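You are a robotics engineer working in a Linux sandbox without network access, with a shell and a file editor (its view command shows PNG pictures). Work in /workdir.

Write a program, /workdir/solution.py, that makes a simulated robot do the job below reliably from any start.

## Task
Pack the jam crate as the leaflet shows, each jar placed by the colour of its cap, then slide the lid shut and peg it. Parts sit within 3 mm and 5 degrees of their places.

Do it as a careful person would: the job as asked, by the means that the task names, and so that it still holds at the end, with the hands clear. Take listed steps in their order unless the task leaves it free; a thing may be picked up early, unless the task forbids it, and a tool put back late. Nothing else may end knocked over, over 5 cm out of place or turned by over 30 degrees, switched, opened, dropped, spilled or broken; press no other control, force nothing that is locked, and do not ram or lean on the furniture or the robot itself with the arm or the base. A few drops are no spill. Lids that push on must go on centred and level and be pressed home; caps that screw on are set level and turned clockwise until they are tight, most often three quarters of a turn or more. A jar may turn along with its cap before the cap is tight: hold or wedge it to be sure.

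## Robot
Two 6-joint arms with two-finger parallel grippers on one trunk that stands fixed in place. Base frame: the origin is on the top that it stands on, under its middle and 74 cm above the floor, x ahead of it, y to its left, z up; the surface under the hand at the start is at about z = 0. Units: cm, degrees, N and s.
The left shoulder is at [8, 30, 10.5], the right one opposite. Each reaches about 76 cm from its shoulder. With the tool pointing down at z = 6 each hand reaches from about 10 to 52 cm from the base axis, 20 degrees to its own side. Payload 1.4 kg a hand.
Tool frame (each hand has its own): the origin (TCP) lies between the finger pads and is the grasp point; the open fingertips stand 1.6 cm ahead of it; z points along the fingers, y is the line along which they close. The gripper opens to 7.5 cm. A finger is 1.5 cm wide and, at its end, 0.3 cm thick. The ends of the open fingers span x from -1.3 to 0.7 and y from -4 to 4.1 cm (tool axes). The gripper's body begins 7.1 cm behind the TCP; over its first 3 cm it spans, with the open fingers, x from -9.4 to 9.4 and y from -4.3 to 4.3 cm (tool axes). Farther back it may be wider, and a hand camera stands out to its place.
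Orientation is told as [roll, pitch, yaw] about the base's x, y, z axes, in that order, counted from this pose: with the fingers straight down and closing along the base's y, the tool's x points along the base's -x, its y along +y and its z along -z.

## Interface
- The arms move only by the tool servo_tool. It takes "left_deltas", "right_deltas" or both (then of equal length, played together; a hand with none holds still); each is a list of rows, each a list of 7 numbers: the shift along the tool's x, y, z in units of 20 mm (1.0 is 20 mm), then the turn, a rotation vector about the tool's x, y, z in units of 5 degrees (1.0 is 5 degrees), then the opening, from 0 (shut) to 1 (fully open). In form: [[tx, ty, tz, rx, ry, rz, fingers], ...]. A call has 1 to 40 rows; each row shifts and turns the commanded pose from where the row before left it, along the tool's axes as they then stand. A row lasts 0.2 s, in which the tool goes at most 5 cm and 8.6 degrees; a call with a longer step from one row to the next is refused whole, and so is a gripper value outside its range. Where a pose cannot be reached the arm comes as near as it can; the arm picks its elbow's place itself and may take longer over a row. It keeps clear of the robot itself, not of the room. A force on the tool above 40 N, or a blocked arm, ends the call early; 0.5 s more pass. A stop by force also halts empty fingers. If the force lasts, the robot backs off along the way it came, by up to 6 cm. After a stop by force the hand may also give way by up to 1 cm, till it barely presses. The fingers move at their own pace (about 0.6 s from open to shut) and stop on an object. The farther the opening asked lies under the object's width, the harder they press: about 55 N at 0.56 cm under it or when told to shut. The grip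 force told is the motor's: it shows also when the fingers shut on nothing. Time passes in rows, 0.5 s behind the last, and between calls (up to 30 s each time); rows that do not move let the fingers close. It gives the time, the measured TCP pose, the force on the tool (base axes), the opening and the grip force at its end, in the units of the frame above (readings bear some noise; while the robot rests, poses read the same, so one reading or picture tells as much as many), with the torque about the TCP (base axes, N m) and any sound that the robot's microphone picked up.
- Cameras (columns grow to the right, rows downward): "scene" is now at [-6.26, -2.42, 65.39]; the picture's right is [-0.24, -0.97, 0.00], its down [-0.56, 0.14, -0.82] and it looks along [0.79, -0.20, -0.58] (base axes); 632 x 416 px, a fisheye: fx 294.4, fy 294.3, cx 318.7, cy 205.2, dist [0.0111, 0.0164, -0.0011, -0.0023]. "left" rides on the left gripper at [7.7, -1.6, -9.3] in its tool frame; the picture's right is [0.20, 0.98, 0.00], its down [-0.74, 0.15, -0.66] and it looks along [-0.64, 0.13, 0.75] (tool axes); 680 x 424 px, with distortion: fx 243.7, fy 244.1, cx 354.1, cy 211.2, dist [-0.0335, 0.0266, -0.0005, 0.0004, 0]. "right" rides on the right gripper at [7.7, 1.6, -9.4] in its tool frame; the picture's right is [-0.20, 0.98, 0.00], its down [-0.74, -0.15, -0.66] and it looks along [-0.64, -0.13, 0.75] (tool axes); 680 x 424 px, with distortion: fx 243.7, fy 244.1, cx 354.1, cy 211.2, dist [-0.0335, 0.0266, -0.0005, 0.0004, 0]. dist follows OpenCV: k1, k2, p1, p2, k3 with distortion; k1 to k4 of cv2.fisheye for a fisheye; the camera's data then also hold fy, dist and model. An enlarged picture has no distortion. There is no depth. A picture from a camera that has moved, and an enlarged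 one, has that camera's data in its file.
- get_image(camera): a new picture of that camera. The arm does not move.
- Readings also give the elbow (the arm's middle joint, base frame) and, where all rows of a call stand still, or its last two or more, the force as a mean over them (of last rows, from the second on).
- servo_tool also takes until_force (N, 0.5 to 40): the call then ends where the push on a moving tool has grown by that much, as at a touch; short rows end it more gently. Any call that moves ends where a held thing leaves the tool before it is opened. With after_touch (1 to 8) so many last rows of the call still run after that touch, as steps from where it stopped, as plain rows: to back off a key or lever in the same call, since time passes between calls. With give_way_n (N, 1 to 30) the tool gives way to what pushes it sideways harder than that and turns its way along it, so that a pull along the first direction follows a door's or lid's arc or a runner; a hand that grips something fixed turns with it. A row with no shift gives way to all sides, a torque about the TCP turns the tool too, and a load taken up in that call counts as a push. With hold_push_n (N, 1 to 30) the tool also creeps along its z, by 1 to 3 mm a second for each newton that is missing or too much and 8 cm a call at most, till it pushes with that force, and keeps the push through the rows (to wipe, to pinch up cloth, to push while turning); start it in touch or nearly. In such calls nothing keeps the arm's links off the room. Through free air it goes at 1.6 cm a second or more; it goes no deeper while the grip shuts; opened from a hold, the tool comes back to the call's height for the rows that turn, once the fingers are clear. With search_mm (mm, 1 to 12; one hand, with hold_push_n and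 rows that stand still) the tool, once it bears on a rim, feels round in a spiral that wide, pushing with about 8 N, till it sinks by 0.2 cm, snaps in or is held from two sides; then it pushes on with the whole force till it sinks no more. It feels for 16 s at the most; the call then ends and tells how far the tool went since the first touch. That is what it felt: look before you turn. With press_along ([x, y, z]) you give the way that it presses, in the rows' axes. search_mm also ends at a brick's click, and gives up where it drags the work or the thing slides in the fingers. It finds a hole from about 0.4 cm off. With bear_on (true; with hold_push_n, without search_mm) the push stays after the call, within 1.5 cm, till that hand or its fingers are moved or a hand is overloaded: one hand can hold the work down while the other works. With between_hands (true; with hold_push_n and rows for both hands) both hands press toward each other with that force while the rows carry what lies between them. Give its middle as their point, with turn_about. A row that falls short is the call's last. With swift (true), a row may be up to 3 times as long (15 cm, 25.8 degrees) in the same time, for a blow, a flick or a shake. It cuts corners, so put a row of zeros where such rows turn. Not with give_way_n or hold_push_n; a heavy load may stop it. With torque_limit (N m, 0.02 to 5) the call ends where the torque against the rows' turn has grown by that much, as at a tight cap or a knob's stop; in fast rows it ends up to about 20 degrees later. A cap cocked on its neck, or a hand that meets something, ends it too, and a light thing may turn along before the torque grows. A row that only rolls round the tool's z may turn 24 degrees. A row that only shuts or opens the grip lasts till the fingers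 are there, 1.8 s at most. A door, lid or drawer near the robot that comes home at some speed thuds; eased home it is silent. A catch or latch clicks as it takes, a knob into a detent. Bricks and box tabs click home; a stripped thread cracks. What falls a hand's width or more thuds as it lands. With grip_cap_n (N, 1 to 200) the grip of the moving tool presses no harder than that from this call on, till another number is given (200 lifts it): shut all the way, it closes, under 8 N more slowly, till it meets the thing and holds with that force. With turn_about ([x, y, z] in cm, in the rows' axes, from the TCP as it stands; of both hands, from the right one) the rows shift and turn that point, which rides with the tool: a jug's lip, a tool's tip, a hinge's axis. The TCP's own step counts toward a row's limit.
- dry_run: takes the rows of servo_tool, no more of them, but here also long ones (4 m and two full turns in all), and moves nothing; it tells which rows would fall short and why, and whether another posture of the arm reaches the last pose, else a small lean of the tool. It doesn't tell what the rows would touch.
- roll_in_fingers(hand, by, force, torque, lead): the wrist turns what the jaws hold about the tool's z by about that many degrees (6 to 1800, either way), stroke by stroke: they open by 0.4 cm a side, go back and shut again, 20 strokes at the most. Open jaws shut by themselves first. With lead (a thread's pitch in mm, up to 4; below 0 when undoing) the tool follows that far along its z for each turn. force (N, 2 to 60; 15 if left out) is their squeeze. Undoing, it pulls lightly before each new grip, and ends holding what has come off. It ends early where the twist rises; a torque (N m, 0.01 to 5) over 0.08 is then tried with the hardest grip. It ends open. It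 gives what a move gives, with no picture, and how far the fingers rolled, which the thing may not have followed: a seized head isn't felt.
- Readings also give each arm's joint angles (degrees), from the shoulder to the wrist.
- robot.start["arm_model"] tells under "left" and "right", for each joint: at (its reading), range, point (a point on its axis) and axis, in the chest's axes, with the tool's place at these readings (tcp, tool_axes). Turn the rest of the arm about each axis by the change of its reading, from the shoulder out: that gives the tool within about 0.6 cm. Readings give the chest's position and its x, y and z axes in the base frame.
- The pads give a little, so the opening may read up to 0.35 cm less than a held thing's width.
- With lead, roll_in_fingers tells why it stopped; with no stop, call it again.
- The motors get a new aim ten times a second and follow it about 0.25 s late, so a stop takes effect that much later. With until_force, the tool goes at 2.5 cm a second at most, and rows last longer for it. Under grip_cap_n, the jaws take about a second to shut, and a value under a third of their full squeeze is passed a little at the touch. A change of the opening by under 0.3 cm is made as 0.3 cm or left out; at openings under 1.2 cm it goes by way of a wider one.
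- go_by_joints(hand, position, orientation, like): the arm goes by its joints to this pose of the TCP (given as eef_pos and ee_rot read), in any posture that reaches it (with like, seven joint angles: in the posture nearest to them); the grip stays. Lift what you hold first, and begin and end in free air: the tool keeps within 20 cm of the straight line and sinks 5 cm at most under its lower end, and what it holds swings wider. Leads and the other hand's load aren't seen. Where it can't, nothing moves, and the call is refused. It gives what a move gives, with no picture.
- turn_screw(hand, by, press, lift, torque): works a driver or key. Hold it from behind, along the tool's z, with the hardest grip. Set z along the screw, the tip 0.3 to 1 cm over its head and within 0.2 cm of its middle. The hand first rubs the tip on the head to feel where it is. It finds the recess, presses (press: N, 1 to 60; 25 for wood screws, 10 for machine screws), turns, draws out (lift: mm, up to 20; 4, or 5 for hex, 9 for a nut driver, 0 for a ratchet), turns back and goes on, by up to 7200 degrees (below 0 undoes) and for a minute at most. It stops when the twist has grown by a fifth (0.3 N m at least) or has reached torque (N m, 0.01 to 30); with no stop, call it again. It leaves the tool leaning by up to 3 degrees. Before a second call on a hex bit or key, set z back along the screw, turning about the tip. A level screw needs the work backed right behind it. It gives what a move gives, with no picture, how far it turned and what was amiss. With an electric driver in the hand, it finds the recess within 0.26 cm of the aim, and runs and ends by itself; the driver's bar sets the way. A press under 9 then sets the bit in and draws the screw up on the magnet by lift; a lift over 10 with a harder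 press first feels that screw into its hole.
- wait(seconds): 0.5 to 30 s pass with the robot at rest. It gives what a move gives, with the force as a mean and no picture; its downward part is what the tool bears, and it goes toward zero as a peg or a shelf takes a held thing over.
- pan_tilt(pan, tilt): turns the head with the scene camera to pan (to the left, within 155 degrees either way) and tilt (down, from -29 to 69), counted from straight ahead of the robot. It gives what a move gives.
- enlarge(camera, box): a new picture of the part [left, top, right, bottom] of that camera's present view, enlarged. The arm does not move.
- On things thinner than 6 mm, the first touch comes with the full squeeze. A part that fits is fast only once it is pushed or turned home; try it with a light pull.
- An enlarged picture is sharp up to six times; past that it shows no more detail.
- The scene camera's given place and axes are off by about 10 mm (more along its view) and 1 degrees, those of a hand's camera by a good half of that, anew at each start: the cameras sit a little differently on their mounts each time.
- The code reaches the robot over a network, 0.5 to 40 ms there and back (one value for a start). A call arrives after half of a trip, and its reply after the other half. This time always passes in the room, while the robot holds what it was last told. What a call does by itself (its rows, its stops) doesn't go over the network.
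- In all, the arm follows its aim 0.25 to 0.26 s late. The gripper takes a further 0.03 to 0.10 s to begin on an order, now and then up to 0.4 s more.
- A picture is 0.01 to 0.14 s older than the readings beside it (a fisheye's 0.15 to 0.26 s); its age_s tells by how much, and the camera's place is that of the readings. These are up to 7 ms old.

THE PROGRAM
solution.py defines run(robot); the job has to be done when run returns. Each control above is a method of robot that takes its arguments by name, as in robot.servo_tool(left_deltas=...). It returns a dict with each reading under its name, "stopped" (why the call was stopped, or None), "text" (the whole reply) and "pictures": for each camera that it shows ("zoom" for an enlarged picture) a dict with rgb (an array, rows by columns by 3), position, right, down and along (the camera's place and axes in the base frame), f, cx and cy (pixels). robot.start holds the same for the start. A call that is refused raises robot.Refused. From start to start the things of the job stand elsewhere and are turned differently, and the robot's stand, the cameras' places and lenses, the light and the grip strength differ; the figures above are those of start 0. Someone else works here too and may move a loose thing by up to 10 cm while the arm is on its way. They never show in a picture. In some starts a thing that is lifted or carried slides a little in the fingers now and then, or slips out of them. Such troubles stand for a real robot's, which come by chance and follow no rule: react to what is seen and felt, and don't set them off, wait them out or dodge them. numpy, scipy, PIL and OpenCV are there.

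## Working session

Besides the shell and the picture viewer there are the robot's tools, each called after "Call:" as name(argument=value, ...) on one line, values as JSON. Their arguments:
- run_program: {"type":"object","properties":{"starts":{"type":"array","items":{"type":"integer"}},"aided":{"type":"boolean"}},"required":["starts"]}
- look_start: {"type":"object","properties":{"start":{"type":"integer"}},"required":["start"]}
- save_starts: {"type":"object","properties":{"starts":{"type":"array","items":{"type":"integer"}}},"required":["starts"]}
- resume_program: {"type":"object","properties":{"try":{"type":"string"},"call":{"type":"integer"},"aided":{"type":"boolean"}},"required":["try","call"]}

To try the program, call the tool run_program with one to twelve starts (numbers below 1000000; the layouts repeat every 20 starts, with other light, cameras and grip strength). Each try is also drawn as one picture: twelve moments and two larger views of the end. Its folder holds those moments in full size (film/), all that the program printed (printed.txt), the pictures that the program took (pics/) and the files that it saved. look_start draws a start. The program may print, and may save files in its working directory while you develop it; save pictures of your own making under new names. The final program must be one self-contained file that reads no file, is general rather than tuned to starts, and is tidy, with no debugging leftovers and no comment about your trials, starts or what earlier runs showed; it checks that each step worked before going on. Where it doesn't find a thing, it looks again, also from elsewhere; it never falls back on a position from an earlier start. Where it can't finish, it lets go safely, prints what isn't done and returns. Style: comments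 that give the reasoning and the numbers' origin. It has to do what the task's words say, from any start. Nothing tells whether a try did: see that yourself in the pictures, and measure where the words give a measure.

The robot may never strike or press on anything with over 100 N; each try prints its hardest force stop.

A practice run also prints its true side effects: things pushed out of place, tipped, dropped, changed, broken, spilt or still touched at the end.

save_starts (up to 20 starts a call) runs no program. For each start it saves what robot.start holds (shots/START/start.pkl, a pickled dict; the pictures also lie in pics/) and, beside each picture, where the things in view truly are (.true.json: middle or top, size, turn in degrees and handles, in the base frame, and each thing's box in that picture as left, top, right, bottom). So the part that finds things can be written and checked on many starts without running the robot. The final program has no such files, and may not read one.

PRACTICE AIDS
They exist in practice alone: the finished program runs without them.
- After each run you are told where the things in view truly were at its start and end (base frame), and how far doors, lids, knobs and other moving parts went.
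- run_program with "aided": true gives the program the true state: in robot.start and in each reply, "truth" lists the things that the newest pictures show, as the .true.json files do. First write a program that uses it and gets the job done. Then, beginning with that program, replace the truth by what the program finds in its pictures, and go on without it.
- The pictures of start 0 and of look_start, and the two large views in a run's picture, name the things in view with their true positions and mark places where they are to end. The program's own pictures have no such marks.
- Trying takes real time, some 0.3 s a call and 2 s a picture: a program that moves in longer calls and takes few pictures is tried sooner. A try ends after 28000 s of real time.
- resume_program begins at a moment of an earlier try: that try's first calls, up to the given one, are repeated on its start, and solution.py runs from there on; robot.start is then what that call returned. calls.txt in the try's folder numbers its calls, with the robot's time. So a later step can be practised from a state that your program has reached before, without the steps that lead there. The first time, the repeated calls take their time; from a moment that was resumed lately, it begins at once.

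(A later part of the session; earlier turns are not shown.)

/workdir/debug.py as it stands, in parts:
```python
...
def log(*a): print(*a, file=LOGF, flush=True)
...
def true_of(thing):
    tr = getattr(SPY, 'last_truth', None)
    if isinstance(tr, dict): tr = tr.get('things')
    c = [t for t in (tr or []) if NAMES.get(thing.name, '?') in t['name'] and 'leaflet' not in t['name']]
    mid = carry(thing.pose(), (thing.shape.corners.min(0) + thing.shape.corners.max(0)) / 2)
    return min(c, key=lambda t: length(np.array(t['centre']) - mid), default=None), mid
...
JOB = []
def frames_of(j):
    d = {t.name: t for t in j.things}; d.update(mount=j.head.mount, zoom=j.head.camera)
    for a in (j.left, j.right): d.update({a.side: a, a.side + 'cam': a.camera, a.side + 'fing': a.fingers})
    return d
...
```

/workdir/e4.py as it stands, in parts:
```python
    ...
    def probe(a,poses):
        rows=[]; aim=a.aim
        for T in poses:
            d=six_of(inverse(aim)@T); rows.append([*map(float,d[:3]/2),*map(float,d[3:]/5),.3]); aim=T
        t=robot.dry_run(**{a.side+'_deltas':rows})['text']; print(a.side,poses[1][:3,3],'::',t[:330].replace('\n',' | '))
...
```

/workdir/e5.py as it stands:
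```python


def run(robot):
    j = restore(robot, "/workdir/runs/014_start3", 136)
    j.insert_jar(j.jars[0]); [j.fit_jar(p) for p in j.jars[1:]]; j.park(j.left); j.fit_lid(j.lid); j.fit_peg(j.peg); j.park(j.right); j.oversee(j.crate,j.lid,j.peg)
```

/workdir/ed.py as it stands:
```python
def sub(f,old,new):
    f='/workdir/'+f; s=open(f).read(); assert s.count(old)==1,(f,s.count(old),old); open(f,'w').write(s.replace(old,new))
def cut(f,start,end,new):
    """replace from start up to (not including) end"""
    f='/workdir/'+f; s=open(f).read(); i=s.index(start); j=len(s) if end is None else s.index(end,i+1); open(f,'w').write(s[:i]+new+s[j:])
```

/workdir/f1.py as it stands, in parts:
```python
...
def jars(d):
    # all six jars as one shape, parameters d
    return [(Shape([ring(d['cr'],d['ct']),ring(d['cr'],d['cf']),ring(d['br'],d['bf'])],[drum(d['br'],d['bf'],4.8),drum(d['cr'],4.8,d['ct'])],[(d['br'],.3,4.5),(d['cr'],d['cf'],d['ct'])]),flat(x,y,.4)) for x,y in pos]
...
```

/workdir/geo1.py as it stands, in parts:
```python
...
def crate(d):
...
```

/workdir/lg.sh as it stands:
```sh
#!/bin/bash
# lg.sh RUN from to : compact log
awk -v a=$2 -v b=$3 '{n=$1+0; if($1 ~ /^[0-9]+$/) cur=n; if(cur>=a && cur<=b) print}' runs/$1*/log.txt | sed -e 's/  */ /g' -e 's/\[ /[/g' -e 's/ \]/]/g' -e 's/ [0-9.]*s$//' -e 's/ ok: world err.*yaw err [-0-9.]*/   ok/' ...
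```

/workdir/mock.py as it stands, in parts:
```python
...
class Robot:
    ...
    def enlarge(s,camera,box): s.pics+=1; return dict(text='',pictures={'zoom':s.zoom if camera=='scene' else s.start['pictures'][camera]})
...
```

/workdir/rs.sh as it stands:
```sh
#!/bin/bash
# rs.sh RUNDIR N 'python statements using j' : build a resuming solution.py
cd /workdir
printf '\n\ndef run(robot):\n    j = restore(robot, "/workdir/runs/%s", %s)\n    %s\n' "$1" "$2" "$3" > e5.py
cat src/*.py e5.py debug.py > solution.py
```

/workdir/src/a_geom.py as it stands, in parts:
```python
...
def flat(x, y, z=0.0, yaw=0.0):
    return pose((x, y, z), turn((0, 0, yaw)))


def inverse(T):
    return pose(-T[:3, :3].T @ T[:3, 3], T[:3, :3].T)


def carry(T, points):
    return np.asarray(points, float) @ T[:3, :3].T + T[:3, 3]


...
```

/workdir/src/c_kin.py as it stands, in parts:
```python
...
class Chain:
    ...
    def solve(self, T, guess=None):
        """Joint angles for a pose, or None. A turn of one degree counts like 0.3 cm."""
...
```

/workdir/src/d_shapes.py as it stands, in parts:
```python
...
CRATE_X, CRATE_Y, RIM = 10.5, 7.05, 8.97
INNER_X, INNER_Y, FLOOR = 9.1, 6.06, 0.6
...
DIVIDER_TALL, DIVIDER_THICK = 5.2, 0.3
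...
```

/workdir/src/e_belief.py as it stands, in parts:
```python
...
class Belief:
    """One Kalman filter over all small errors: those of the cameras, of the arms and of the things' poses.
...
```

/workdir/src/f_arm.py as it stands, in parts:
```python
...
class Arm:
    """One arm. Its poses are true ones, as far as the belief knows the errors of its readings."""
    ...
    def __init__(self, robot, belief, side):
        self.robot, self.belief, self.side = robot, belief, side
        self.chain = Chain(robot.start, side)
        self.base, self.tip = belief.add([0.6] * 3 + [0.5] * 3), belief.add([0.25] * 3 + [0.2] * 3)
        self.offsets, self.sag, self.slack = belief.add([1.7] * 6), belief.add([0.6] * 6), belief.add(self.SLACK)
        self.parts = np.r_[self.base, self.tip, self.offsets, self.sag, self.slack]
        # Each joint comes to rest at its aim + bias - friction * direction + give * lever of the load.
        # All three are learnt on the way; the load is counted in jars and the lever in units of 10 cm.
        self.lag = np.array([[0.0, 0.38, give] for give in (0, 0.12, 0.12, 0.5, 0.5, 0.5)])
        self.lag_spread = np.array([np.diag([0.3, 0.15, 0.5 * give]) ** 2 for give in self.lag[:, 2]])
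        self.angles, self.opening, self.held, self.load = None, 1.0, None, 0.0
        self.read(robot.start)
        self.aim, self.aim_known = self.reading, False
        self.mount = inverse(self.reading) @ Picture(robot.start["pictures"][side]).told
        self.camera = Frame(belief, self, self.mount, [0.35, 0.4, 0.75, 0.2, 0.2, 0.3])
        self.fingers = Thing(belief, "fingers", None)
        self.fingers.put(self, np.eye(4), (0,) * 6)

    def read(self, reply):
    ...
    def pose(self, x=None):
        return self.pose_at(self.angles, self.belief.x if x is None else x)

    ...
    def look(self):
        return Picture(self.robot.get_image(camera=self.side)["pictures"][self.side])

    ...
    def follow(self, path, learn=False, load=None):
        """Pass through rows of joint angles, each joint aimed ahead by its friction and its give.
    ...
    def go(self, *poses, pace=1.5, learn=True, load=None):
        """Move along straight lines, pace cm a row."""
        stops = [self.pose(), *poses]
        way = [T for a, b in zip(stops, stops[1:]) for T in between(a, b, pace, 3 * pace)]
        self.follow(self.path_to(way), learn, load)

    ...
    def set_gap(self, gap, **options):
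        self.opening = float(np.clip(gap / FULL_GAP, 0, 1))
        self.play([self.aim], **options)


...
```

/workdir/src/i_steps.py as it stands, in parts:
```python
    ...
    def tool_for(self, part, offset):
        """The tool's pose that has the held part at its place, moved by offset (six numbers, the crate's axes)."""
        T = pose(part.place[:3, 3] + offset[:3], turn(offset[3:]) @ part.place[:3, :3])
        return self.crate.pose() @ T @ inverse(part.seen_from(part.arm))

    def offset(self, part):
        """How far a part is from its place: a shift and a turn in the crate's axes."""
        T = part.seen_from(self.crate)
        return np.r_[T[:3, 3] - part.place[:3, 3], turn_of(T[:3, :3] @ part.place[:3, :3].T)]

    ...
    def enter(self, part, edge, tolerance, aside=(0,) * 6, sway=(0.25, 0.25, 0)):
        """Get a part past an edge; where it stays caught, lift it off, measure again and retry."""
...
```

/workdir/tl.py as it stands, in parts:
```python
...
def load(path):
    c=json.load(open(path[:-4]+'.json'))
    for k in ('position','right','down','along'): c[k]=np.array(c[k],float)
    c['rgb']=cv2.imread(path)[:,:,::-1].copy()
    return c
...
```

```bash
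cd /workdir && ./lg.sh 015 136 320 | grep -e '> fit_' -e ' seat None' -e 'sink False' -e STOP -e TEXT| head -30; n=$(grep '> fit_lid' runs/015_start3/log.txt | awk '{print $1}'); ./lg.sh 015 $n 400 | grep -v 'fit crate.*odd [0-4]\.'
```

```text
 seat None offset [0.1 0.13 0.21 0.38 1.39 -0.08] height 0.28
 150 t=228 > fit_jar yellow jar
 seat None offset [0.2 -0.12 0.16 0.13 -0.24 -0.16] height 0.17
 183 t=266 > fit_jar purple jar
 seat None offset [0.01 -0.18 0.05 0.08 -0.22 -0.01] height 0.06
 215 t=306 > fit_jar green jar
 seat None offset [0.07 -0.01 0.15 0.03 1.6 -0.07] height 0.22
 244 t=342 > fit_jar orange jar
 seat None offset [-0.02 -0.01 0.07 0.12 0.16 0.01] height 0.08
 271 t=376 > fit_jar blue jar
 seat None offset [-0.08 0.01 0.08 0.12 -0.1 0.34] height 0.09
 301 t=419 > fit_lid lid
 301 t=419 > fit_lid lid
 301 t=419 > pick lid
 303 fit lid share 0.95 n 164 odd 5.8 shift [-0.05 -0.02 -0.04 0.4 0.36 0.14]
   ok in crate [26.07 1.68 2.91] true [26.14 1.77 3.] yaw -94.0 tilt 0
 304 go right [27.19 -24.83 7.33] miss [0.05 0.02 -0.03] [0.28 0.13 0.35] F [1.2 0.8 2.4] gap 4.0
 305 fit lid share 0.91 n 193 odd 2.9 shift [0.1 0.01 -0.06 -0.16 -0.16 -0.07]
   ok in crate [26.08 1.68 2.9] true [26.14 1.77 3.] yaw -94.0 tilt 0
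 306 go right [27.19 -24.84 4.33] miss [-0.14 -0.02 -0.16] [0.08 0.28 0.19] F [-0.6 0.5 0.8] gap 4.0
 307 go right [27.19 -24.84 4.33] miss [-0.08 -0.03 -0.06] [0.06 0.18 -0.03] F [2.8 -0.6 -0.8] gap 4.0
 308 fit lid share 0.89 n 299 odd 5.4 shift [-0.08 0.03 0.05 -0.03 -0.31 -0.14]
   ok in crate [26.06 1.68 2.91] true [26.14 1.77 3.] yaw -94.0 tilt 0
 310 go right [27.08 -24.92 6.82] miss [0.03 -0.03 -0.14] [0.08 -0.08 -0.05] F [-0.7 1.3 -3.3] gap 1.52
 311 go right [27.11 -24.95 12.62] miss [0.06 -0.06 -0.04] [-0.13 0.11 -0.1] F [-0.2 0.4 -3.] gap 1.52
 312 fit lid share 0.87 n 270 odd 1.4 shift [-0.03 -0.02 -0.04 0.07 -0.26 -0.19]
   ok in crate [26.15 1.66 11.25] true [26.24 1.78 11.3] yaw -94.0 tilt 0
 313 t=434 > insert_lid lid
 314 fit lid share 0.83 n 270 odd 0.2 shift [-0.02 -0.01 -0.01 0.07 0.05 -0.03]
   ok in crate [22.37 0.05 10.97] true [22.52 0.18 11.1] yaw -94.0 tilt 0
 314 fit crate share 0.69 n 29 odd 8.6 shift [0.07 -0.29 -0.27 0. -0.11 0.21]
 315 fit lid share 0.98 n 213 odd 9.0 shift [0.07 -0.05 0.06 -0.64 -0.28 -0.08]
   ok in crate [22.41 0.3 11.17] true [22.52 0.18 11.1] yaw -94.0 tilt 0
 315 t=434 > start_lid lid
 315 t=434 > line_up lid 0.08
 316 go right [25.74 -19.68 10.68] miss [-0.15 -0.03 -0.11] [0.13 0.36 0.24] F [1.5 -1.2 1.1] gap 1.52
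 317 fit lid share 0.83 n 269 odd 0.5 shift [-0.01 -0. -0.01 0.17 0.01 0.01]
   ok in crate [20.96 -0.17 9.21] true [21.04 -0.3 9.2] yaw -93.0 tilt 1
 318 fit lid share 0.99 n 214 odd 6.1 shift [-0.01 -0.04 0.1 -0.45 -0.22 -0.03]
   ok in crate [21. -0.15 9.21] true [21.04 -0.3 9.2] yaw -93.0 tilt 1
 319 go right [25.75 -19.67 10.68] miss [-0.08 0. -0.06] [0.05 0.24 -0.01] F [-2.8 -1.8 -4.2] gap 1.52
 320 go right [25.75 -19.67 10.68] miss [-0.06 -0.08 -0.04] [-0.04 0.14 -0.02] F [2.1 1. 0.1] gap 1.52
 321 go right [25.75 -19.67 10.68] miss [-0. 0. -0.] [0.06 0.05 0.15] F [-0.9 -2. -3.5] gap 1.52
 line_up None offset [20.19 -0.01 0.32 -0.05 -0.94 0.15] height 0.48
 322 go right [25.83 -18.28 10.53] miss [0.07 -0.03 -0.02] [-0.14 -0.11 0.08] F [-2.1 -2. -1.7] gap 1.52
 323 go right [25.88 -17.2 10.42] miss [0. 0.12 -0.07] [0.16 0.06 0.1] F [1.3 -1. 0.1] gap 1.52
 324 fit lid share 0.88 n 269 odd 0.6 shift [-0.01 -0. 0.01 0.17 0.21 0.04]
   ok in crate [18.32 -0.01 9.03] true [18.43 -0.04 9.] yaw -93.0 tilt 0
 325 fit lid share 0.99 n 203 odd 8.0 shift [0.01 -0.05 0.15 -0.4 -0.37 -0.05]
   ok in crate [18.4 0. 9.04] true [18.43 -0.04 9.] yaw -93.0 tilt 0
 326 go right [26.11 -12.99 10.31] miss [-0.06 0.05 -0.08] [-0.19 0.13 0.12] F [-1.3 -3.5 -1.7] gap 1.52
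 327 fit lid share 0.86 n 259 odd 0.3 shift [0. 0. -0.01 0.11 0.04 0.04]
   ok in crate [14.21 -0.07 8.91] true [14.23 -0.16 9.] yaw -93.0 tilt 0
 328 fit lid share 1.00 n 180 odd 1.8 shift [0. -0.03 0.15 0. -0.08 -0.03]
   ok in crate [14.21 -0.03 8.95] true [14.23 -0.16 9.] yaw -93.0 tilt 0
 329 go right [26.4 -7.01 10.29] miss [-0.1 0.01 -0.07] [-0.17 -0.25 0.04] F [-3.4 -4.9 -1.4] gap 1.52
 330 fit lid share 0.90 n 234 odd 0.1 shift [-0.01 -0.01 -0. 0.05 0.12 0.03]
   ok in crate [8.25 -0.09 8.93] true [8.31 -0.06 9.] yaw -93.0 tilt 0
 331 fit lid share 1.00 n 126 odd 2.8 shift [0.01 -0.05 0.13 -0.19 -0.18 -0.05]
   ok in crate [8.31 -0.05 8.96] true [8.31 -0.06 9.] yaw -93.0 tilt 0
 332 go right [26.72 -0.5 10.28] miss [-0.05 0.01 -0.08] [-0.15 -0.02 0.31] F [-2.8 -4.9 -3.4] gap 1.52
 333 fit lid share 0.85 n 164 odd 4.7 shift [-0.01 0.02 -0.05 0.49 0.3 0.04]
   ok in crate [1.75 -0.06 8.88] true [1.8 -0.01 9.] yaw -93.0 tilt 0
 333 fit crate share 0.88 n 346 odd 5.2 shift [-0.01 -0.07 -0.04 0.4 -0.07 0.14]
 334 fit lid share 1.00 n 106 odd 3.6 shift [-0.01 -0.04 0.09 -0.36 0.08 -0.]
   ok in crate [1.75 0.04 8.92] true [1.8 -0.01 9.] yaw -93.0 tilt 0
 335 go right [26.77 0.88 10.31] miss [-0.06 -0.26 -0.03] [-0.21 0.04 -0.02] F [-1.7 -6.3 -3.9] gap 1.52
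 336 fit lid share 0.88 n 143 odd 2.5 shift [0. 0.02 -0.07 0.15 -0.69 -0.04]
   ok in crate [0.61 -0.05 8.91] true [0.7 -0.06 9.] yaw -93.0 tilt 0
 337 fit lid share 1.00 n 56 odd 3.5 shift [0.02 -0.07 0.1 0.09 0.43 0.01]
   ok in crate [0.64 -0.05 8.92] true [0.7 -0.06 9.] yaw -93.0 tilt 0
 337 t=459 > let_go lid 4.0
 339 go right [26.66 0.63 12.78] miss [0.03 -0.02 -0.23] [0. 0.02 0.03] F [-1.5 -2.5 -3.4] gap 4.02
 340 go right [26.57 -1.8 16.] miss [0.03 0.26 0.15] [0.27 -0. 0.29] F [1.4 2.5 0.3] gap 4.02
 341 fit lid share 0.93 n 149 odd 3.1 shift [-0.05 -0.03 0.03 0.86 -0.22 -0.24]
   ok in crate [0.7 -0.04 9.02] true [0.7 -0.06 9.] yaw -93.0 tilt 0
 341 t=464 > fit_peg peg
 341 t=464 > pick peg
 343 fit peg share 0.88 n 39 odd 0.4 shift [0.06 -0.03 -0.02 -0.03 -0.04 -0.]
   ok in crate [39.14 1.21 2.35] true [39.1 1.05 2.3] yaw -94.0 tilt 0
 344 go right [25.98 -36. 7.44] miss [-0.03 0.11 -0.08] [0.02 0.03 0.] F [0.4 0.1 1.9] gap 4.02
 345 fit peg share 0.80 n 48 odd 0.4 shift [0.01 -0.01 -0.01 0.22 -0.01 0.03]
   ok in crate [39.14 1.21 2.35] true [39.1 1.05 2.3] yaw -94.0 tilt 0
 346 go right [25.97 -35.99 4.44] miss [0.04 0.08 -0.14] [0.18 0.16 -0.03] F [4.2 0.8 2.3] gap 4.02
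 347 go right [25.97 -35.99 4.44] miss [-0.13 0.06 -0.03] [-0.04 0.13 -0.04] F [3.8 -0.2 -1.1] gap 4.02
 348 fit peg share 0.87 n 51 odd 1.8 shift [0.08 -0.01 0.1 -0.06 -0.19 -0.01]
   ok in crate [39.14 1.2 2.35] true [39.1 1.05 2.3] yaw -94.0 tilt 0
 350 go right [25.88 -35.93 7.07] miss [0.04 0.03 0.07] [-0.03 -0.29 0.02] F [-0.3 0.4 -1.2] gap 1.45
 351 go right [25.92 -35.9 14.26] miss [-0.04 0.02 -0.05] [-0.06 -0.09 -0.02] F [-3.6 2.4 -3.8] gap 1.45
 352 fit peg share 0.97 n 31 odd 2.7 shift [0.03 0.03 0.04 0.42 -0.65 -0.01]
   ok in crate [39.07 1.12 12.11] true [39.1 0.95 12.1] yaw -94.0 tilt 1
 352 t=478 > bring peg
 354 fit peg share 1.00 n 31 odd 0.3 shift [0.02 -0.02 0.02 -0.11 -0.13 0.01]
   ok in crate [12.33 -0.18 12.2] true [12.53 -0.24 12.2] yaw -74.0 tilt 0
 354 t=483 > insert_peg peg
 354 t=483 > line_up peg 0.06
 355 go right [26.38 -6.64 12.82] miss [-0.07 0.04 0.08] [-0.19 0.15 -0.01] F [-2.2 -4.3 -2.4] gap 1.45
 356 fit peg share 0.98 n 31 odd 0.4 shift [0.01 0. -0. -0.05 -0.35 0.]
   ok in crate [9.77 -0.07 10.85] true [9.92 -0.08 10.8] yaw -74.0 tilt 0
 357 fit peg share 0.00 n 0 odd 0.0 shift [0. 0. 0. 0. 0. 0.]
 358 go right [26.37 -6.66 12.82] miss [0.04 0.1 0.11] [0.16 0.14 -0.08] F [1.1 3.6 2.8] gap 1.45
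 359 go right [26.37 -6.66 12.82] miss [-0.01 -0.02 0.07] [0.06 0.05 -0.] F [1.6 1.9 2.] gap 1.45
 360 go right [26.37 -6.66 12.82] miss [0.08 0.17 0.06] [0.45 -0.14 0.03] F [1.8 1.6 2.4] gap 1.45
 361 go right [26.37 -6.66 12.82] miss [0.01 0.09 0.07] [0.25 -0.15 0.04] F [-1.6 -0.5 0.1] gap 1.45
 line_up None offset [-0.1 0.02 2.62 0.13 0.25 0.04] height 2.62
 361 t=489 > sink peg 2.1 
 362 go right [26.37 -6.66 11.77] miss [-0.01 0.04 -0.02] [0.24 -0.06 -0.04] F [2.4 4.3 3.] gap 1.45
 sink True offset [-0.06 -0.01 1.48 0.04 0.24 -0.04] height 1.49
 362 t=490 > seat peg
 363 go right [26.36 -6.67 10.12] miss [0.03 0.02 0.23] [0.13 -0.16 -0.06] F [1.5 1.9 7.1] gap 1.45
 seat None offset [-0.05 0.03 0.11 0.15 0.14 0.03] height 0.11
 364 t=493 > let_go peg 4.0
 366 go right [26.44 -6.62 12.9] miss [-0.03 -0.08 -0.01] [-0.19 0.19 0.05] F [0.1 0.7 -3.5] gap 4.05
 367 go right [26.28 -9.1 16.] miss [-0.13 -0.13 -0.02] [0.24 0. -0.26] F [-1.8 0.5 -5.1] gap 4.05
 368 fit peg share 1.00 n 24 odd 0.7 shift [-0.13 0.01 -0.04 -0.05 -0.12 -0.]
   ok in crate [9.72 0. 8.24] true [9.82 -0.09 8.3] yaw -74.0 tilt 0
 370 fit lid share 0.89 n 193 odd 18.1 shift [0.06 0.06 -0.31 -0.68 -0.4 0.17]
   ok in crate [0.74 -0.09 9.] true [0.7 -0.06 9.] yaw -93.0 tilt 0
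 370 fit peg share 0.95 n 55 odd 3.5 shift [0.13 -0.03 0.16 -0.42 0.04 0.]
   ok in crate [9.83 0. 8.35] true [9.82 -0.09 8.3] yaw -74.0 tilt 0
real time 522
```

View /workdir/runs/015_start3/film.png

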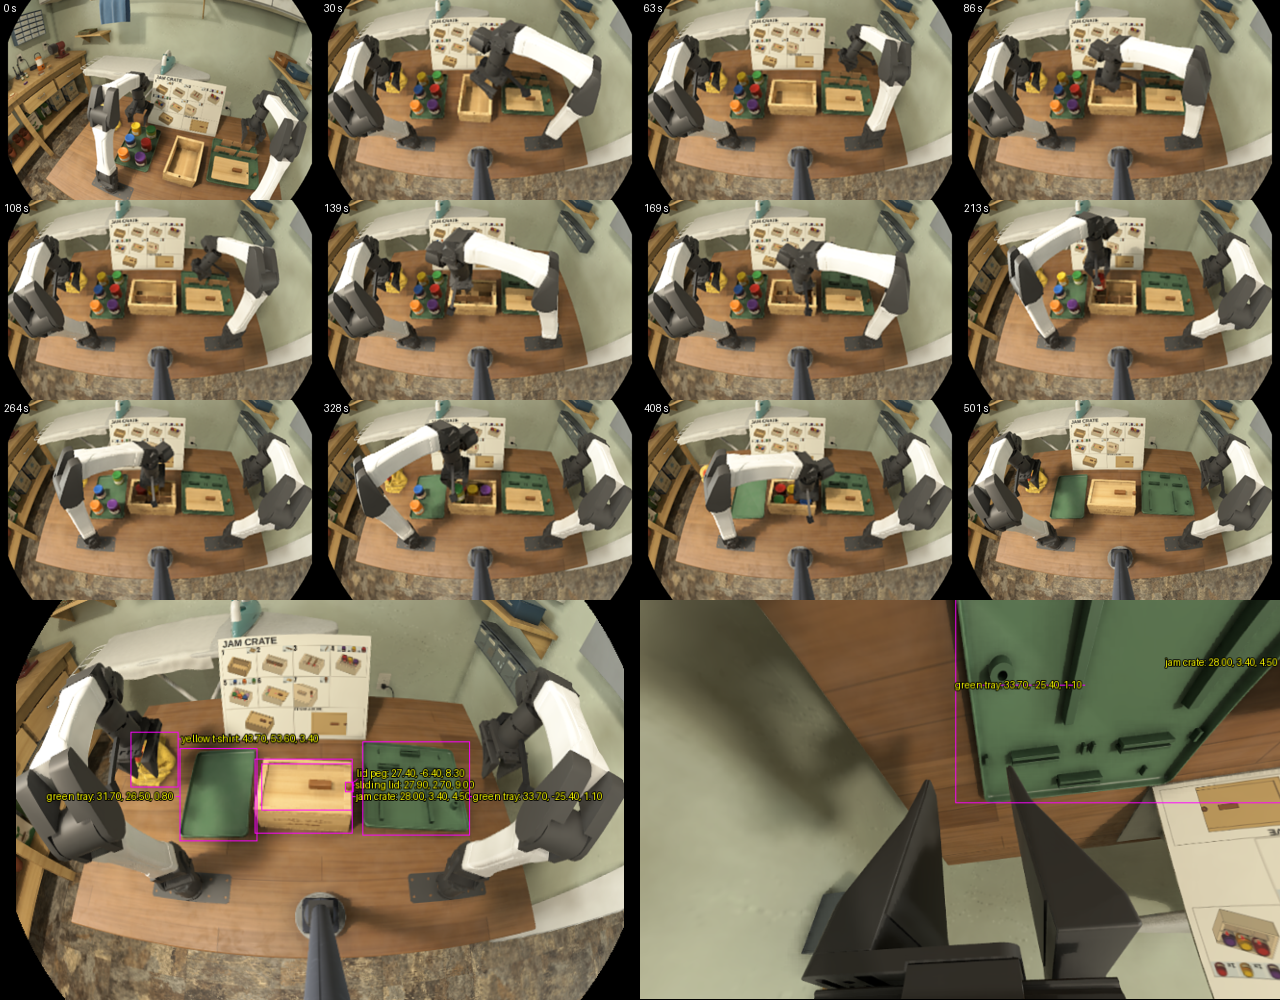

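```bash
cd /workdir && awk '/> sink .* jar 5.2/{p=1} /> fit_/{p=0} p' runs/015_start3/log.txt | sed -e 's/  */ /g' -e 's/\[ /[/g' -e 's/ok: world err.*yaw err [-0-9.]*/ ok/' | grep -e ' go ' -e 'in crate' -e seat | grep -v '> seat' | cut -c1-140; awk '/> line_up .* jar 0.12/{p=1} /> sink/{p=0} p' runs/015_start3/log.txt | grep 'in crate' | sed 's/.*in crate//' | tr -s ' '; ls runs/015_start3/pics | tail -3; python3 - <<'E'
import pickle,numpy as np
np.set_printoptions(precision=2,suppress=True,linewidth=200)
L=pickle.load(open('/workdir/runs/014_start3/lags.pkl','rb'))+pickle.load(open('/workdir/runs/015_start3/lags.pkl','rb'))
for side in ('left','right'):
  for j in range(6):
    A=np.array([c[j] for s,h,l,c,t,lv in L if s==side and t[j]>.8 and abs(l[j])<2]); b=np.array([l[j] for s,h,l,c,t,lv in L if s==side and t[j]>.8 and abs(l[j])<2])
    x=np.linalg.solve(A.T@A+1e-3*np.eye(3),A.T@b); print(side,j,len(b),x,'rms %.2f'%np.std(b-A@x),'lever rms %.2f'%np.sqrt((A[:,2]**2).max()))
E
```

```text
 144 go left [30.05 8.84 12.62] miss [-0.01 0.02 0.01] [0.12 0.02 -0.09] F [2.5 -1.2 0.5] gap 4.87
 145 go left [30.05 8.83 7.87] miss [0.1 -0.06 0.34] [-0.22 -0.37 -0.08] F [1.6 -0.5 2.9] gap 4.87
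 seat None offset [0.1 0.13 0.21 0.38 1.39 -0.08] height 0.28
 148 go left [30.22 8.71 10.76] miss [-0.01 0.05 -0.37] [0.22 0.39 0.01] F [-0.4 0.1 -2.7] gap 5.37
 149 go left [27.75 8.86 16. ] miss [-0.11 -0.2 -0.29] [0.04 0.26 -0.32] F [-1. 1.4 -2.4] gap 5.37
  ok in crate [-5.77 3.26 4.1 ] true [-5.68 3.31 4. ] yaw -126.0 tilt 0
 177 go left [29.61 3.3 12.6 ] miss [0.01 -0.05 -0.02] [0.17 0.09 -0.04] F [2.6 -4.3 1. ] gap 4.91
 178 go left [29.6 3.3 7.85] miss [-0.09 -0.13 0.33] [-0.25 -0.22 -0.06] F [0.1 -0.5 0. ] gap 4.91
 seat None offset [0.2 -0.12 0.16 0.13 -0.24 -0.16] height 0.17
 181 go left [29.49 3.06 10.7 ] miss [0.08 -0.12 -0.06] [0.19 0.09 -0.03] F [-1.8 5.2 -5.3] gap 5.41
 182 go left [27.24 3.04 16. ] miss [0.05 -0.18 -0.13] [0.11 -0.02 0.17] F [0.3 1. -3.5] gap 5.41
  ok in crate [0.08 3.11 4.08] true [0.13 3.21 4. ] yaw -111.0 tilt 0
 209 go left [29.35 -2.82 12.36] miss [-0.05 0. -0.24] [0.27 0.26 0.03] F [3.9 -5.7 0. ] gap 4.91
 210 go left [29.35 -2.83 7.61] miss [-0.11 0.08 0.2 ] [-0.22 0.03 0.09] F [5. -6.4 1.5] gap 4.91
 seat None offset [0.01 -0.18 0.05 0.08 -0.22 -0.01] height 0.06
 213 go left [29.16 -2.64 10.34] miss [0.12 0.04 -0.31] [0.1 0.11 0.14] F [-1.2 1.3 -6.4] gap 5.41
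 214 go left [26.93 -2.52 16. ] miss [0.03 -0.04 -0.06] [-0.25 -0.07 0.14] F [-0.5 5.5 -5.6] gap 5.41
  ok in crate [5.91 2.99 4.06] true [5.85 3.01 4. ] yaw -97.0 tilt 0
 238 go left [24.03 9.22 12.66] miss [-0.08 0.01 -0.02] [-0. 0.08 -0.06] F [2.1 -1.3 -0.1] gap 4.86
 239 go left [24.02 9.21 7.91] miss [0.02 -0.03 0.28] [-0. -0.03 0.13] F [2.2 -2.6 6.3] gap 4.86
 seat None offset [0.07 -0.01 0.15 0.03 1.6 -0.07] height 0.22
 242 go left [24. 9.05 10.74] miss [0.1 -0.08 0.13] [0.11 0.1 0.11] F [-1.4 0.7 -3.9] gap 5.36
 243 go left [21.64 9.07 16. ] miss [-0.08 -0.12 0.07] [0.03 -0.1 0.01] F [-0.5 1.4 -4.2] gap 5.36
  ok in crate [-5.8 -3.08 4.07] true [-5.75 -3.01 4. ] yaw -82.0 tilt 0
 265 go left [23.4 3.55 12.27] miss [-0.06 0.1 -0.1 ] [0.18 0.09 -0.1 ] F [2.3 1.4 -2.7] gap 4.91
 266 go left [23.39 3.54 7.52] miss [-0. -0. 0.22] [0.06 -0.12 0.08] F [1.3 -2.2 3.1] gap 4.91
 seat None offset [-0.02 -0.01 0.07 0.12 0.16 0.01] height 0.08
 269 go left [23.37 3.46 10.3 ] miss [0.08 -0.05 -0.04] [0.01 -0. 0.1 ] F [-1. 2.1 -2.8] gap 5.41
 270 go left [21.1 3.54 16. ] miss [0.04 -0.08 -0.03] [0.1 -0.1 0.06] F [0.6 1.2 -3.9] gap 5.41
  ok in crate [-0.03 -3.14 4.08] true [-0.04 -3.01 4. ] yaw -30.0 tilt 0
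 294 go left [23.19 -2.54 12.29] miss [0.06 -0.12 0.23] [-0.12 -0.1 0.12] F [1.6 -3.6 0.4] gap 4.89
 295 go left [23.18 -2.55 7.54] miss [-0.01 0.06 0.23] [-0.1 -0.11 0.24] F [-0.6 2.1 0.3] gap 4.89
 seat None offset [-0.08 0.01 0.08 0.12 -0.1 0.34] height 0.09
 298 go left [23.2 -2.18 10.38] miss [0.03 0.02 -0.24] [0.01 -0. 0.01] F [-0.2 0.2 -3.2] gap 5.39
 299 go left [20.88 -2.04 16. ] miss [0.04 -0.01 -0.2 ] [0.03 0.01 -0.07] F [0.9 0.7 -4.9] gap 5.39
  ok in crate [5.86 -3.13 4.1 ] true [5.87 -3.1 4. ] yaw -56.0 tilt 0
411_right.png
413_zoom.json
413_zoom.png
left 0 30 [0.02 0.24 0.  ] rms 0.15 lever rms 0.00
left 1 39 [0.1  0.51 0.16] rms 0.21 lever rms 3.89
left 2 51 [-0.03  0.58  0.11] rms 0.33 lever rms 2.91
left 3 51 [0.21 0.36 1.3 ] rms 0.27 lever rms 0.43
left 4 19 [-0.06  0.39  1.1 ] rms 0.15 lever rms 0.19
left 5 29 [ 0.03  0.33 -3.54] rms 0.18 lever rms 0.01
right 0 30 [-0.04  0.23  0.  ] rms 0.17 lever rms 0.00
right 1 37 [0.1  0.57 0.34] rms 0.31 lever rms 0.56
right 2 49 [ 0.07  0.51 -0.01] rms 0.41 lever rms 0.72
right 3 50 [-0.01  0.39  1.95] rms 0.24 lever rms 0.09
right 4 25 [0.02 0.46 2.87] rms 0.20 lever rms 0.01
right 5 31 [-0.04  0.38 -2.33] rms 0.22 lever rms 0.01
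```

View /workdir/runs/015_start3/ov_370.jpg

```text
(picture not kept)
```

```bash
cd /workdir && python3 - <<'E'
from ed import *
sub('src/f_arm.py','''        self.lag = np.array([[0.0, 0.38, give] for give in (0, 0.12, 0.12, 0.5, 0.5, 0.5)])
        self.lag_spread = np.array([np.diag([0.3, 0.15, 0.5 * give]) ** 2 for give in self.lag[:, 2]])
''','''        self.lag = np.array([[0, 0.24, 0], [0.1, 0.55, 0.16], [0, 0.52, 0.13], [0.1, 0.38, 1.2], [0, 0.42, 1.1], [0, 0.33, 0]])
        self.lag_spread = np.array([np.diag([0.25, 0.12, 0.3 * give]) ** 2 for give in self.lag[:, 2]])
''')
s=open('debug.py').read()
s=s.replace("def frames_of(j):",'''def probe(j, tag, *parts, box=None):
    if box is None: j.head.look(j.crate.pose()[:2, 3], 13)
    else: j.head.look(carry(j.crate.pose(), box[0])[:2], box[1])
    c, _ = true_of(j.crate); C = flat(*c['centre'][:2], 0, c['yaw']); out = []
    for p in parts:
        t, mid = true_of(p)
        if t: out.append(f"{p.name} est {carry(inverse(j.crate.pose()), mid)} true {carry(inverse(C), t['centre'])} yaw {t['yaw'] - c['yaw']} tilt {t['tilt']}")
    log(SPY.n, 'PROBE', tag, 'crate', c['centre'][:2], c['yaw'], *out)
def frames_of(j):''')
open('debug.py','w').write(s)
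E
cat > /tmp/st.py <<'E'
p = j.jars[0]; a = p.arm; a.lag[:, 1:] = Arm(robot, Belief(), 'left').lag[:, 1:]
    j.enter(p, RIM - FLOOR, 0.2, (0.25, -0.25, 0, 0, 0, 0)); aside = np.array((0, 0, 0, 0, 1.6, 0.)); j.enter(p, DIVIDER_TALL, 0.12, aside); probe(j, 'in', p)
    for z in (2.5, 1.5, 1.0, 0.5, -0.15):
        a.go(j.tool_for(p, aside + [0, 0, z, 0, 0, 0]), pace=0.5, learn=False); probe(j, z, p); log('   offset', j.offset(p))
    a.follow([a.angles] * 3, load=0.0); probe(j, 'unloaded', p, box=((-7, 3, 0), 7)); log('   offset', j.offset(p)); j.robot = robot
    robot.enlarge(camera='left', box=[180, 90, 530, 310])
    a.set_gap(5.35); probe(j, 'open', p, box=((-7, 3, 0), 7)); log('   offset', j.offset(p), a.gap)
    T = a.pose()
    for z in (0.6, 1.2, 3):
        a.go(pose((0, 0, z)) @ T, pace=0.5, learn=False); probe(j, z, p)
E
./rs.sh 014_start3 136 "$(cat /tmp/st.py)"
```

```text
(no output)
```

Call:
resume_program(try="014_start3", call=136, aided=true)

```text
start 3: the program ran to its end; ended at 232 s after 32 calls; force stops 0; side effects: none; picture: runs/016_start3/film.png
truly, at the start (base frame, cm): jam crate middle [27.9, 1.6, 4.5], turned 176.0 degrees; long divider middle [44.2, -26.2, 3.0], turned -94.0 degrees; short divider middle [39.2, -19.0, 3.0], turned -94.0 degrees; short divider middle [38.2, -32.6, 3.0], turned -94.0 degrees; strawberry jam jar middle [31.9, 22.1, 3.8], turned -123.0 degrees; quince jam jar middle [40.3, 31.2, 3.8], turned -109.0 degrees; plum jam jar middle [23.1, 21.7, 3.8], turned -95.0 degrees; gooseberry jam jar middle [40.7, 22.5, 3.8], turned -81.0 degrees; apricot jam jar middle [22.7, 30.5, 3.8], turned -67.0 degrees; blueberry jam jar middle [31.5, 30.9, 3.8], turned -53.0 degrees; sliding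 lid middle [28.4, -22.8, 3.0], turned -94.0 degrees; lid peg middle [27.0, -35.7, 2.3], turned -94.0 degrees; green tray middle [31.7, 26.5, 0.8], turned -88.0 degrees; green tray middle [33.7, -25.4, 1.1], turned -94.0 degrees; yellow t-shirt middle [43.7, 53.6, 3.4], its own corners (two of the hem, then the upper outer ends) [[43.7, 46.7, 0.2], [43.7, 52.4, 0.1], [53.0, 56.5, 0.1], [35.5, 47.7, 0.5]], the middle of its top edge [44.2, 62.7, 0.2], 21% lying open; jam crate leaflet middle [59.5, 7.2, 13.3], turned -90.0 degrees
truly, at the end (base frame, cm): jam crate middle [28.1, 3.4, 4.5], turned -92.0 degrees; long divider middle [28.1, 3.4, 3.2], turned -93.0 degrees; short divider middle [28.3, 6.4, 3.2], turned 176.0 degrees; short divider middle [27.9, 0.4, 3.2], turned 177.0 degrees; strawberry jam jar middle [31.6, 9.0, 4.0], turned -125.0 degrees; quince jam jar middle [40.3, 31.2, 3.8], turned -109.0 degrees; plum jam jar middle [23.1, 21.7, 3.8], turned -95.0 degrees; gooseberry jam jar middle [40.7, 22.5, 3.8], turned -81.0 degrees; apricot jam jar middle [22.7, 30.5, 3.8], turned -67.0 degrees; blueberry jam jar middle [31.5, 30.9, 3.8], turned -53.0 degrees; sliding lid middle [28.4, -22.8, 3.0], turned -94.0 degrees; lid peg middle [27.0, -35.7, 2.3], turned -94.0 degrees; green tray middle [31.7, 26.5, 0.8], turned -88.0 degrees; green tray middle [33.7, -25.4, 1.1], turned -94.0 degrees; jam crate leaflet middle [59.5, 7.2, 13.3], turned -90.0 degrees
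```

```bash
cd /workdir && ./lg.sh 016 142 200 | grep -v ' fit '; ls runs/016*/pics | grep png | tail -9 | tr '\n' ' '
```

```text
   ok in crate [-6.05 3.07 9.68] true [-6.27 3.08 9.5] yaw -125.0 tilt 2
   ok in crate [-6.14 3.09 9.71] true [-6.27 3.18 9.5] yaw -125.0 tilt 2
 144 go left [30.06 8.82 13.68] miss [0.03 0.14 -0.04] [0.06 -0.01 0.32] F [-6.4 5.5 -6.] gap 4.87
 145 go left [30.06 8.82 13.68] miss [-0.01 0.07 -0.04] [0.07 0.09 -0.08] F [-5.5 4.6 -4.7] gap 4.87
 line_up None offset [-0.08 -0.03 5.61 -0.09 1.67 -0.08] height 5.69
 145 t=220 > sink red jar 5.2 
 146 go left [30.06 8.82 12.63] miss [0.07 0.06 -0.09] [-0.04 -0.01 -0.01] F [3. -2. -0.1] gap 4.87
 sink True offset [-0.06 0.07 4.51 0.01 1.56 -0.01] height 4.58
147 PROBE in crate [28.0, 3.0] -93.0 red jar est [-6.06 3.17 8.56] true [-6.17 3.18 8.3] yaw -32.0 tilt 2
 148 go left [30.05 8.81 10.53] miss [0.09 -0.03 0.05] [-0.05 -0.11 -0.04] F [2.3 -0.9 -0.3] gap 4.87
149 PROBE 2.5 crate [28.0, 3.0] -93.0 red jar est [-5.98 3.2 6.6] true [-6.18 3.28 6.3] yaw -32.0 tilt 2
 offset [0.03 0.11 2.55 0.11 1.55 -0.04]
 150 go left [30.05 8.81 9.53] miss [0.06 0.08 -0.06] [-0.06 -0.11 0.05] F [2.2 -1.4 0.5] gap 4.87
151 PROBE 1.5 crate [28.0, 3.0] -93.0 red jar est [-6.08 3.16 5.49] true [-6.17 3.18 5.3] yaw -32.0 tilt 2
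 offset [-0.07 0.07 1.44 0.11 1.55 0.05]
 152 go left [30.05 8.81 9.03] miss [0.02 -0. -0.] [0.05 -0.02 -0.14] F [0. 0.1 -0.4] gap 4.87
153 PROBE 1.0 crate [28.0, 3.0] -93.0 red jar est [-6.01 3.12 5.05] true [-6.17 3.18 4.8] yaw -32.0 tilt 2
 offset [-0. 0.02 1. 0.02 1.65 -0.14]
 154 go left [30.05 8.81 8.53] miss [0.09 -0.04 0.24] [-0.17 -0.21 0.23] F [0.6 -0.1 0.3] gap 4.87
155 PROBE 0.5 crate [28.0, 3.0] -93.0 red jar est [-5.96 3.2 4.79] true [-6.08 3.29 4.6] yaw -32.0 tilt 1
 offset [0.06 0.12 0.74 0.21 1.44 0.23]
 156 go left [30.05 8.81 7.88] miss [0.11 -0.01 0.36] [-0.18 -0.31 0.22] F [0.3 -1.8 3.8] gap 4.87
157 PROBE -0.15 crate [28.0, 3.1] -93.0 red jar est [-5.99 3.23 4.26] true [-5.98 3.29 4.1] yaw -32.0 tilt 1
 offset [0.03 0.15 0.21 0.31 1.44 0.23]
159 PROBE unloaded crate [28.0, 3.1] -93.0 red jar est [-6. 3.24 4.28] true [-5.98 3.29 4.1] yaw -32.0 tilt 1
 offset [0.02 0.16 0.23 0.31 1.34 0.31]
162 PROBE open crate [28.1, 3.4] -92.0 red jar est [-5.95 3.27 4.28] true [-5.72 3.3 4.] yaw -33.0 tilt 0
 offset [0.08 0.19 0.23 0.31 1.24 0.29] 5.37
 163 go left [30.2 8.77 8.87] miss [-0.01 0.08 -0.06] [0.11 0.19 0.01] F [-1.4 -0.1 -2.7] gap 5.37
164 PROBE 0.6 crate [28.1, 3.4] -92.0 red jar est [-6.03 3.24 4.82] true [-5.72 3.3 4.] yaw -33.0 tilt 0
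 165 go left [30.2 8.77 9.47] miss [-0.02 0.02 -0.04] [0.21 0.29 0.02] F [-2.7 0.4 -2.6] gap 5.37
166 PROBE 1.2 crate [28.1, 3.4] -92.0 red jar est [-5.97 3.23 5.45] true [-5.72 3.3 4.] yaw -33.0 tilt 0
 167 go left [30.2 8.77 11.27] miss [-0.02 0.01 -0.19] [0.1 0.19 -0.] F [1.1 0.3 -1.8] gap 5.37
168 PROBE 3 crate [28.1, 3.4] -92.0 red jar est [-5.96 3.23 7.09] true [-5.72 3.3 4.] yaw -33.0 tilt 0
real time 49
182_zoom.png 184_zoom.png 186_zoom.png 188_zoom.png 189_zoom.png 191_zoom.png 193_zoom.png 195_zoom.png 197_zoom.png 
```

```bash
cd /workdir && python3 - <<'E'
import cv2,numpy as np
I=[cv2.imread(f'runs/016_start3/pics/{n}_zoom.png') for n in (188,191,189)]
cv2.imwrite('m.png',np.hstack([cv2.resize(i,(int(i.shape[1]*480/i.shape[0]),480),interpolation=cv2.INTER_AREA) for i in I]))
E
```

```text
(no output)
```

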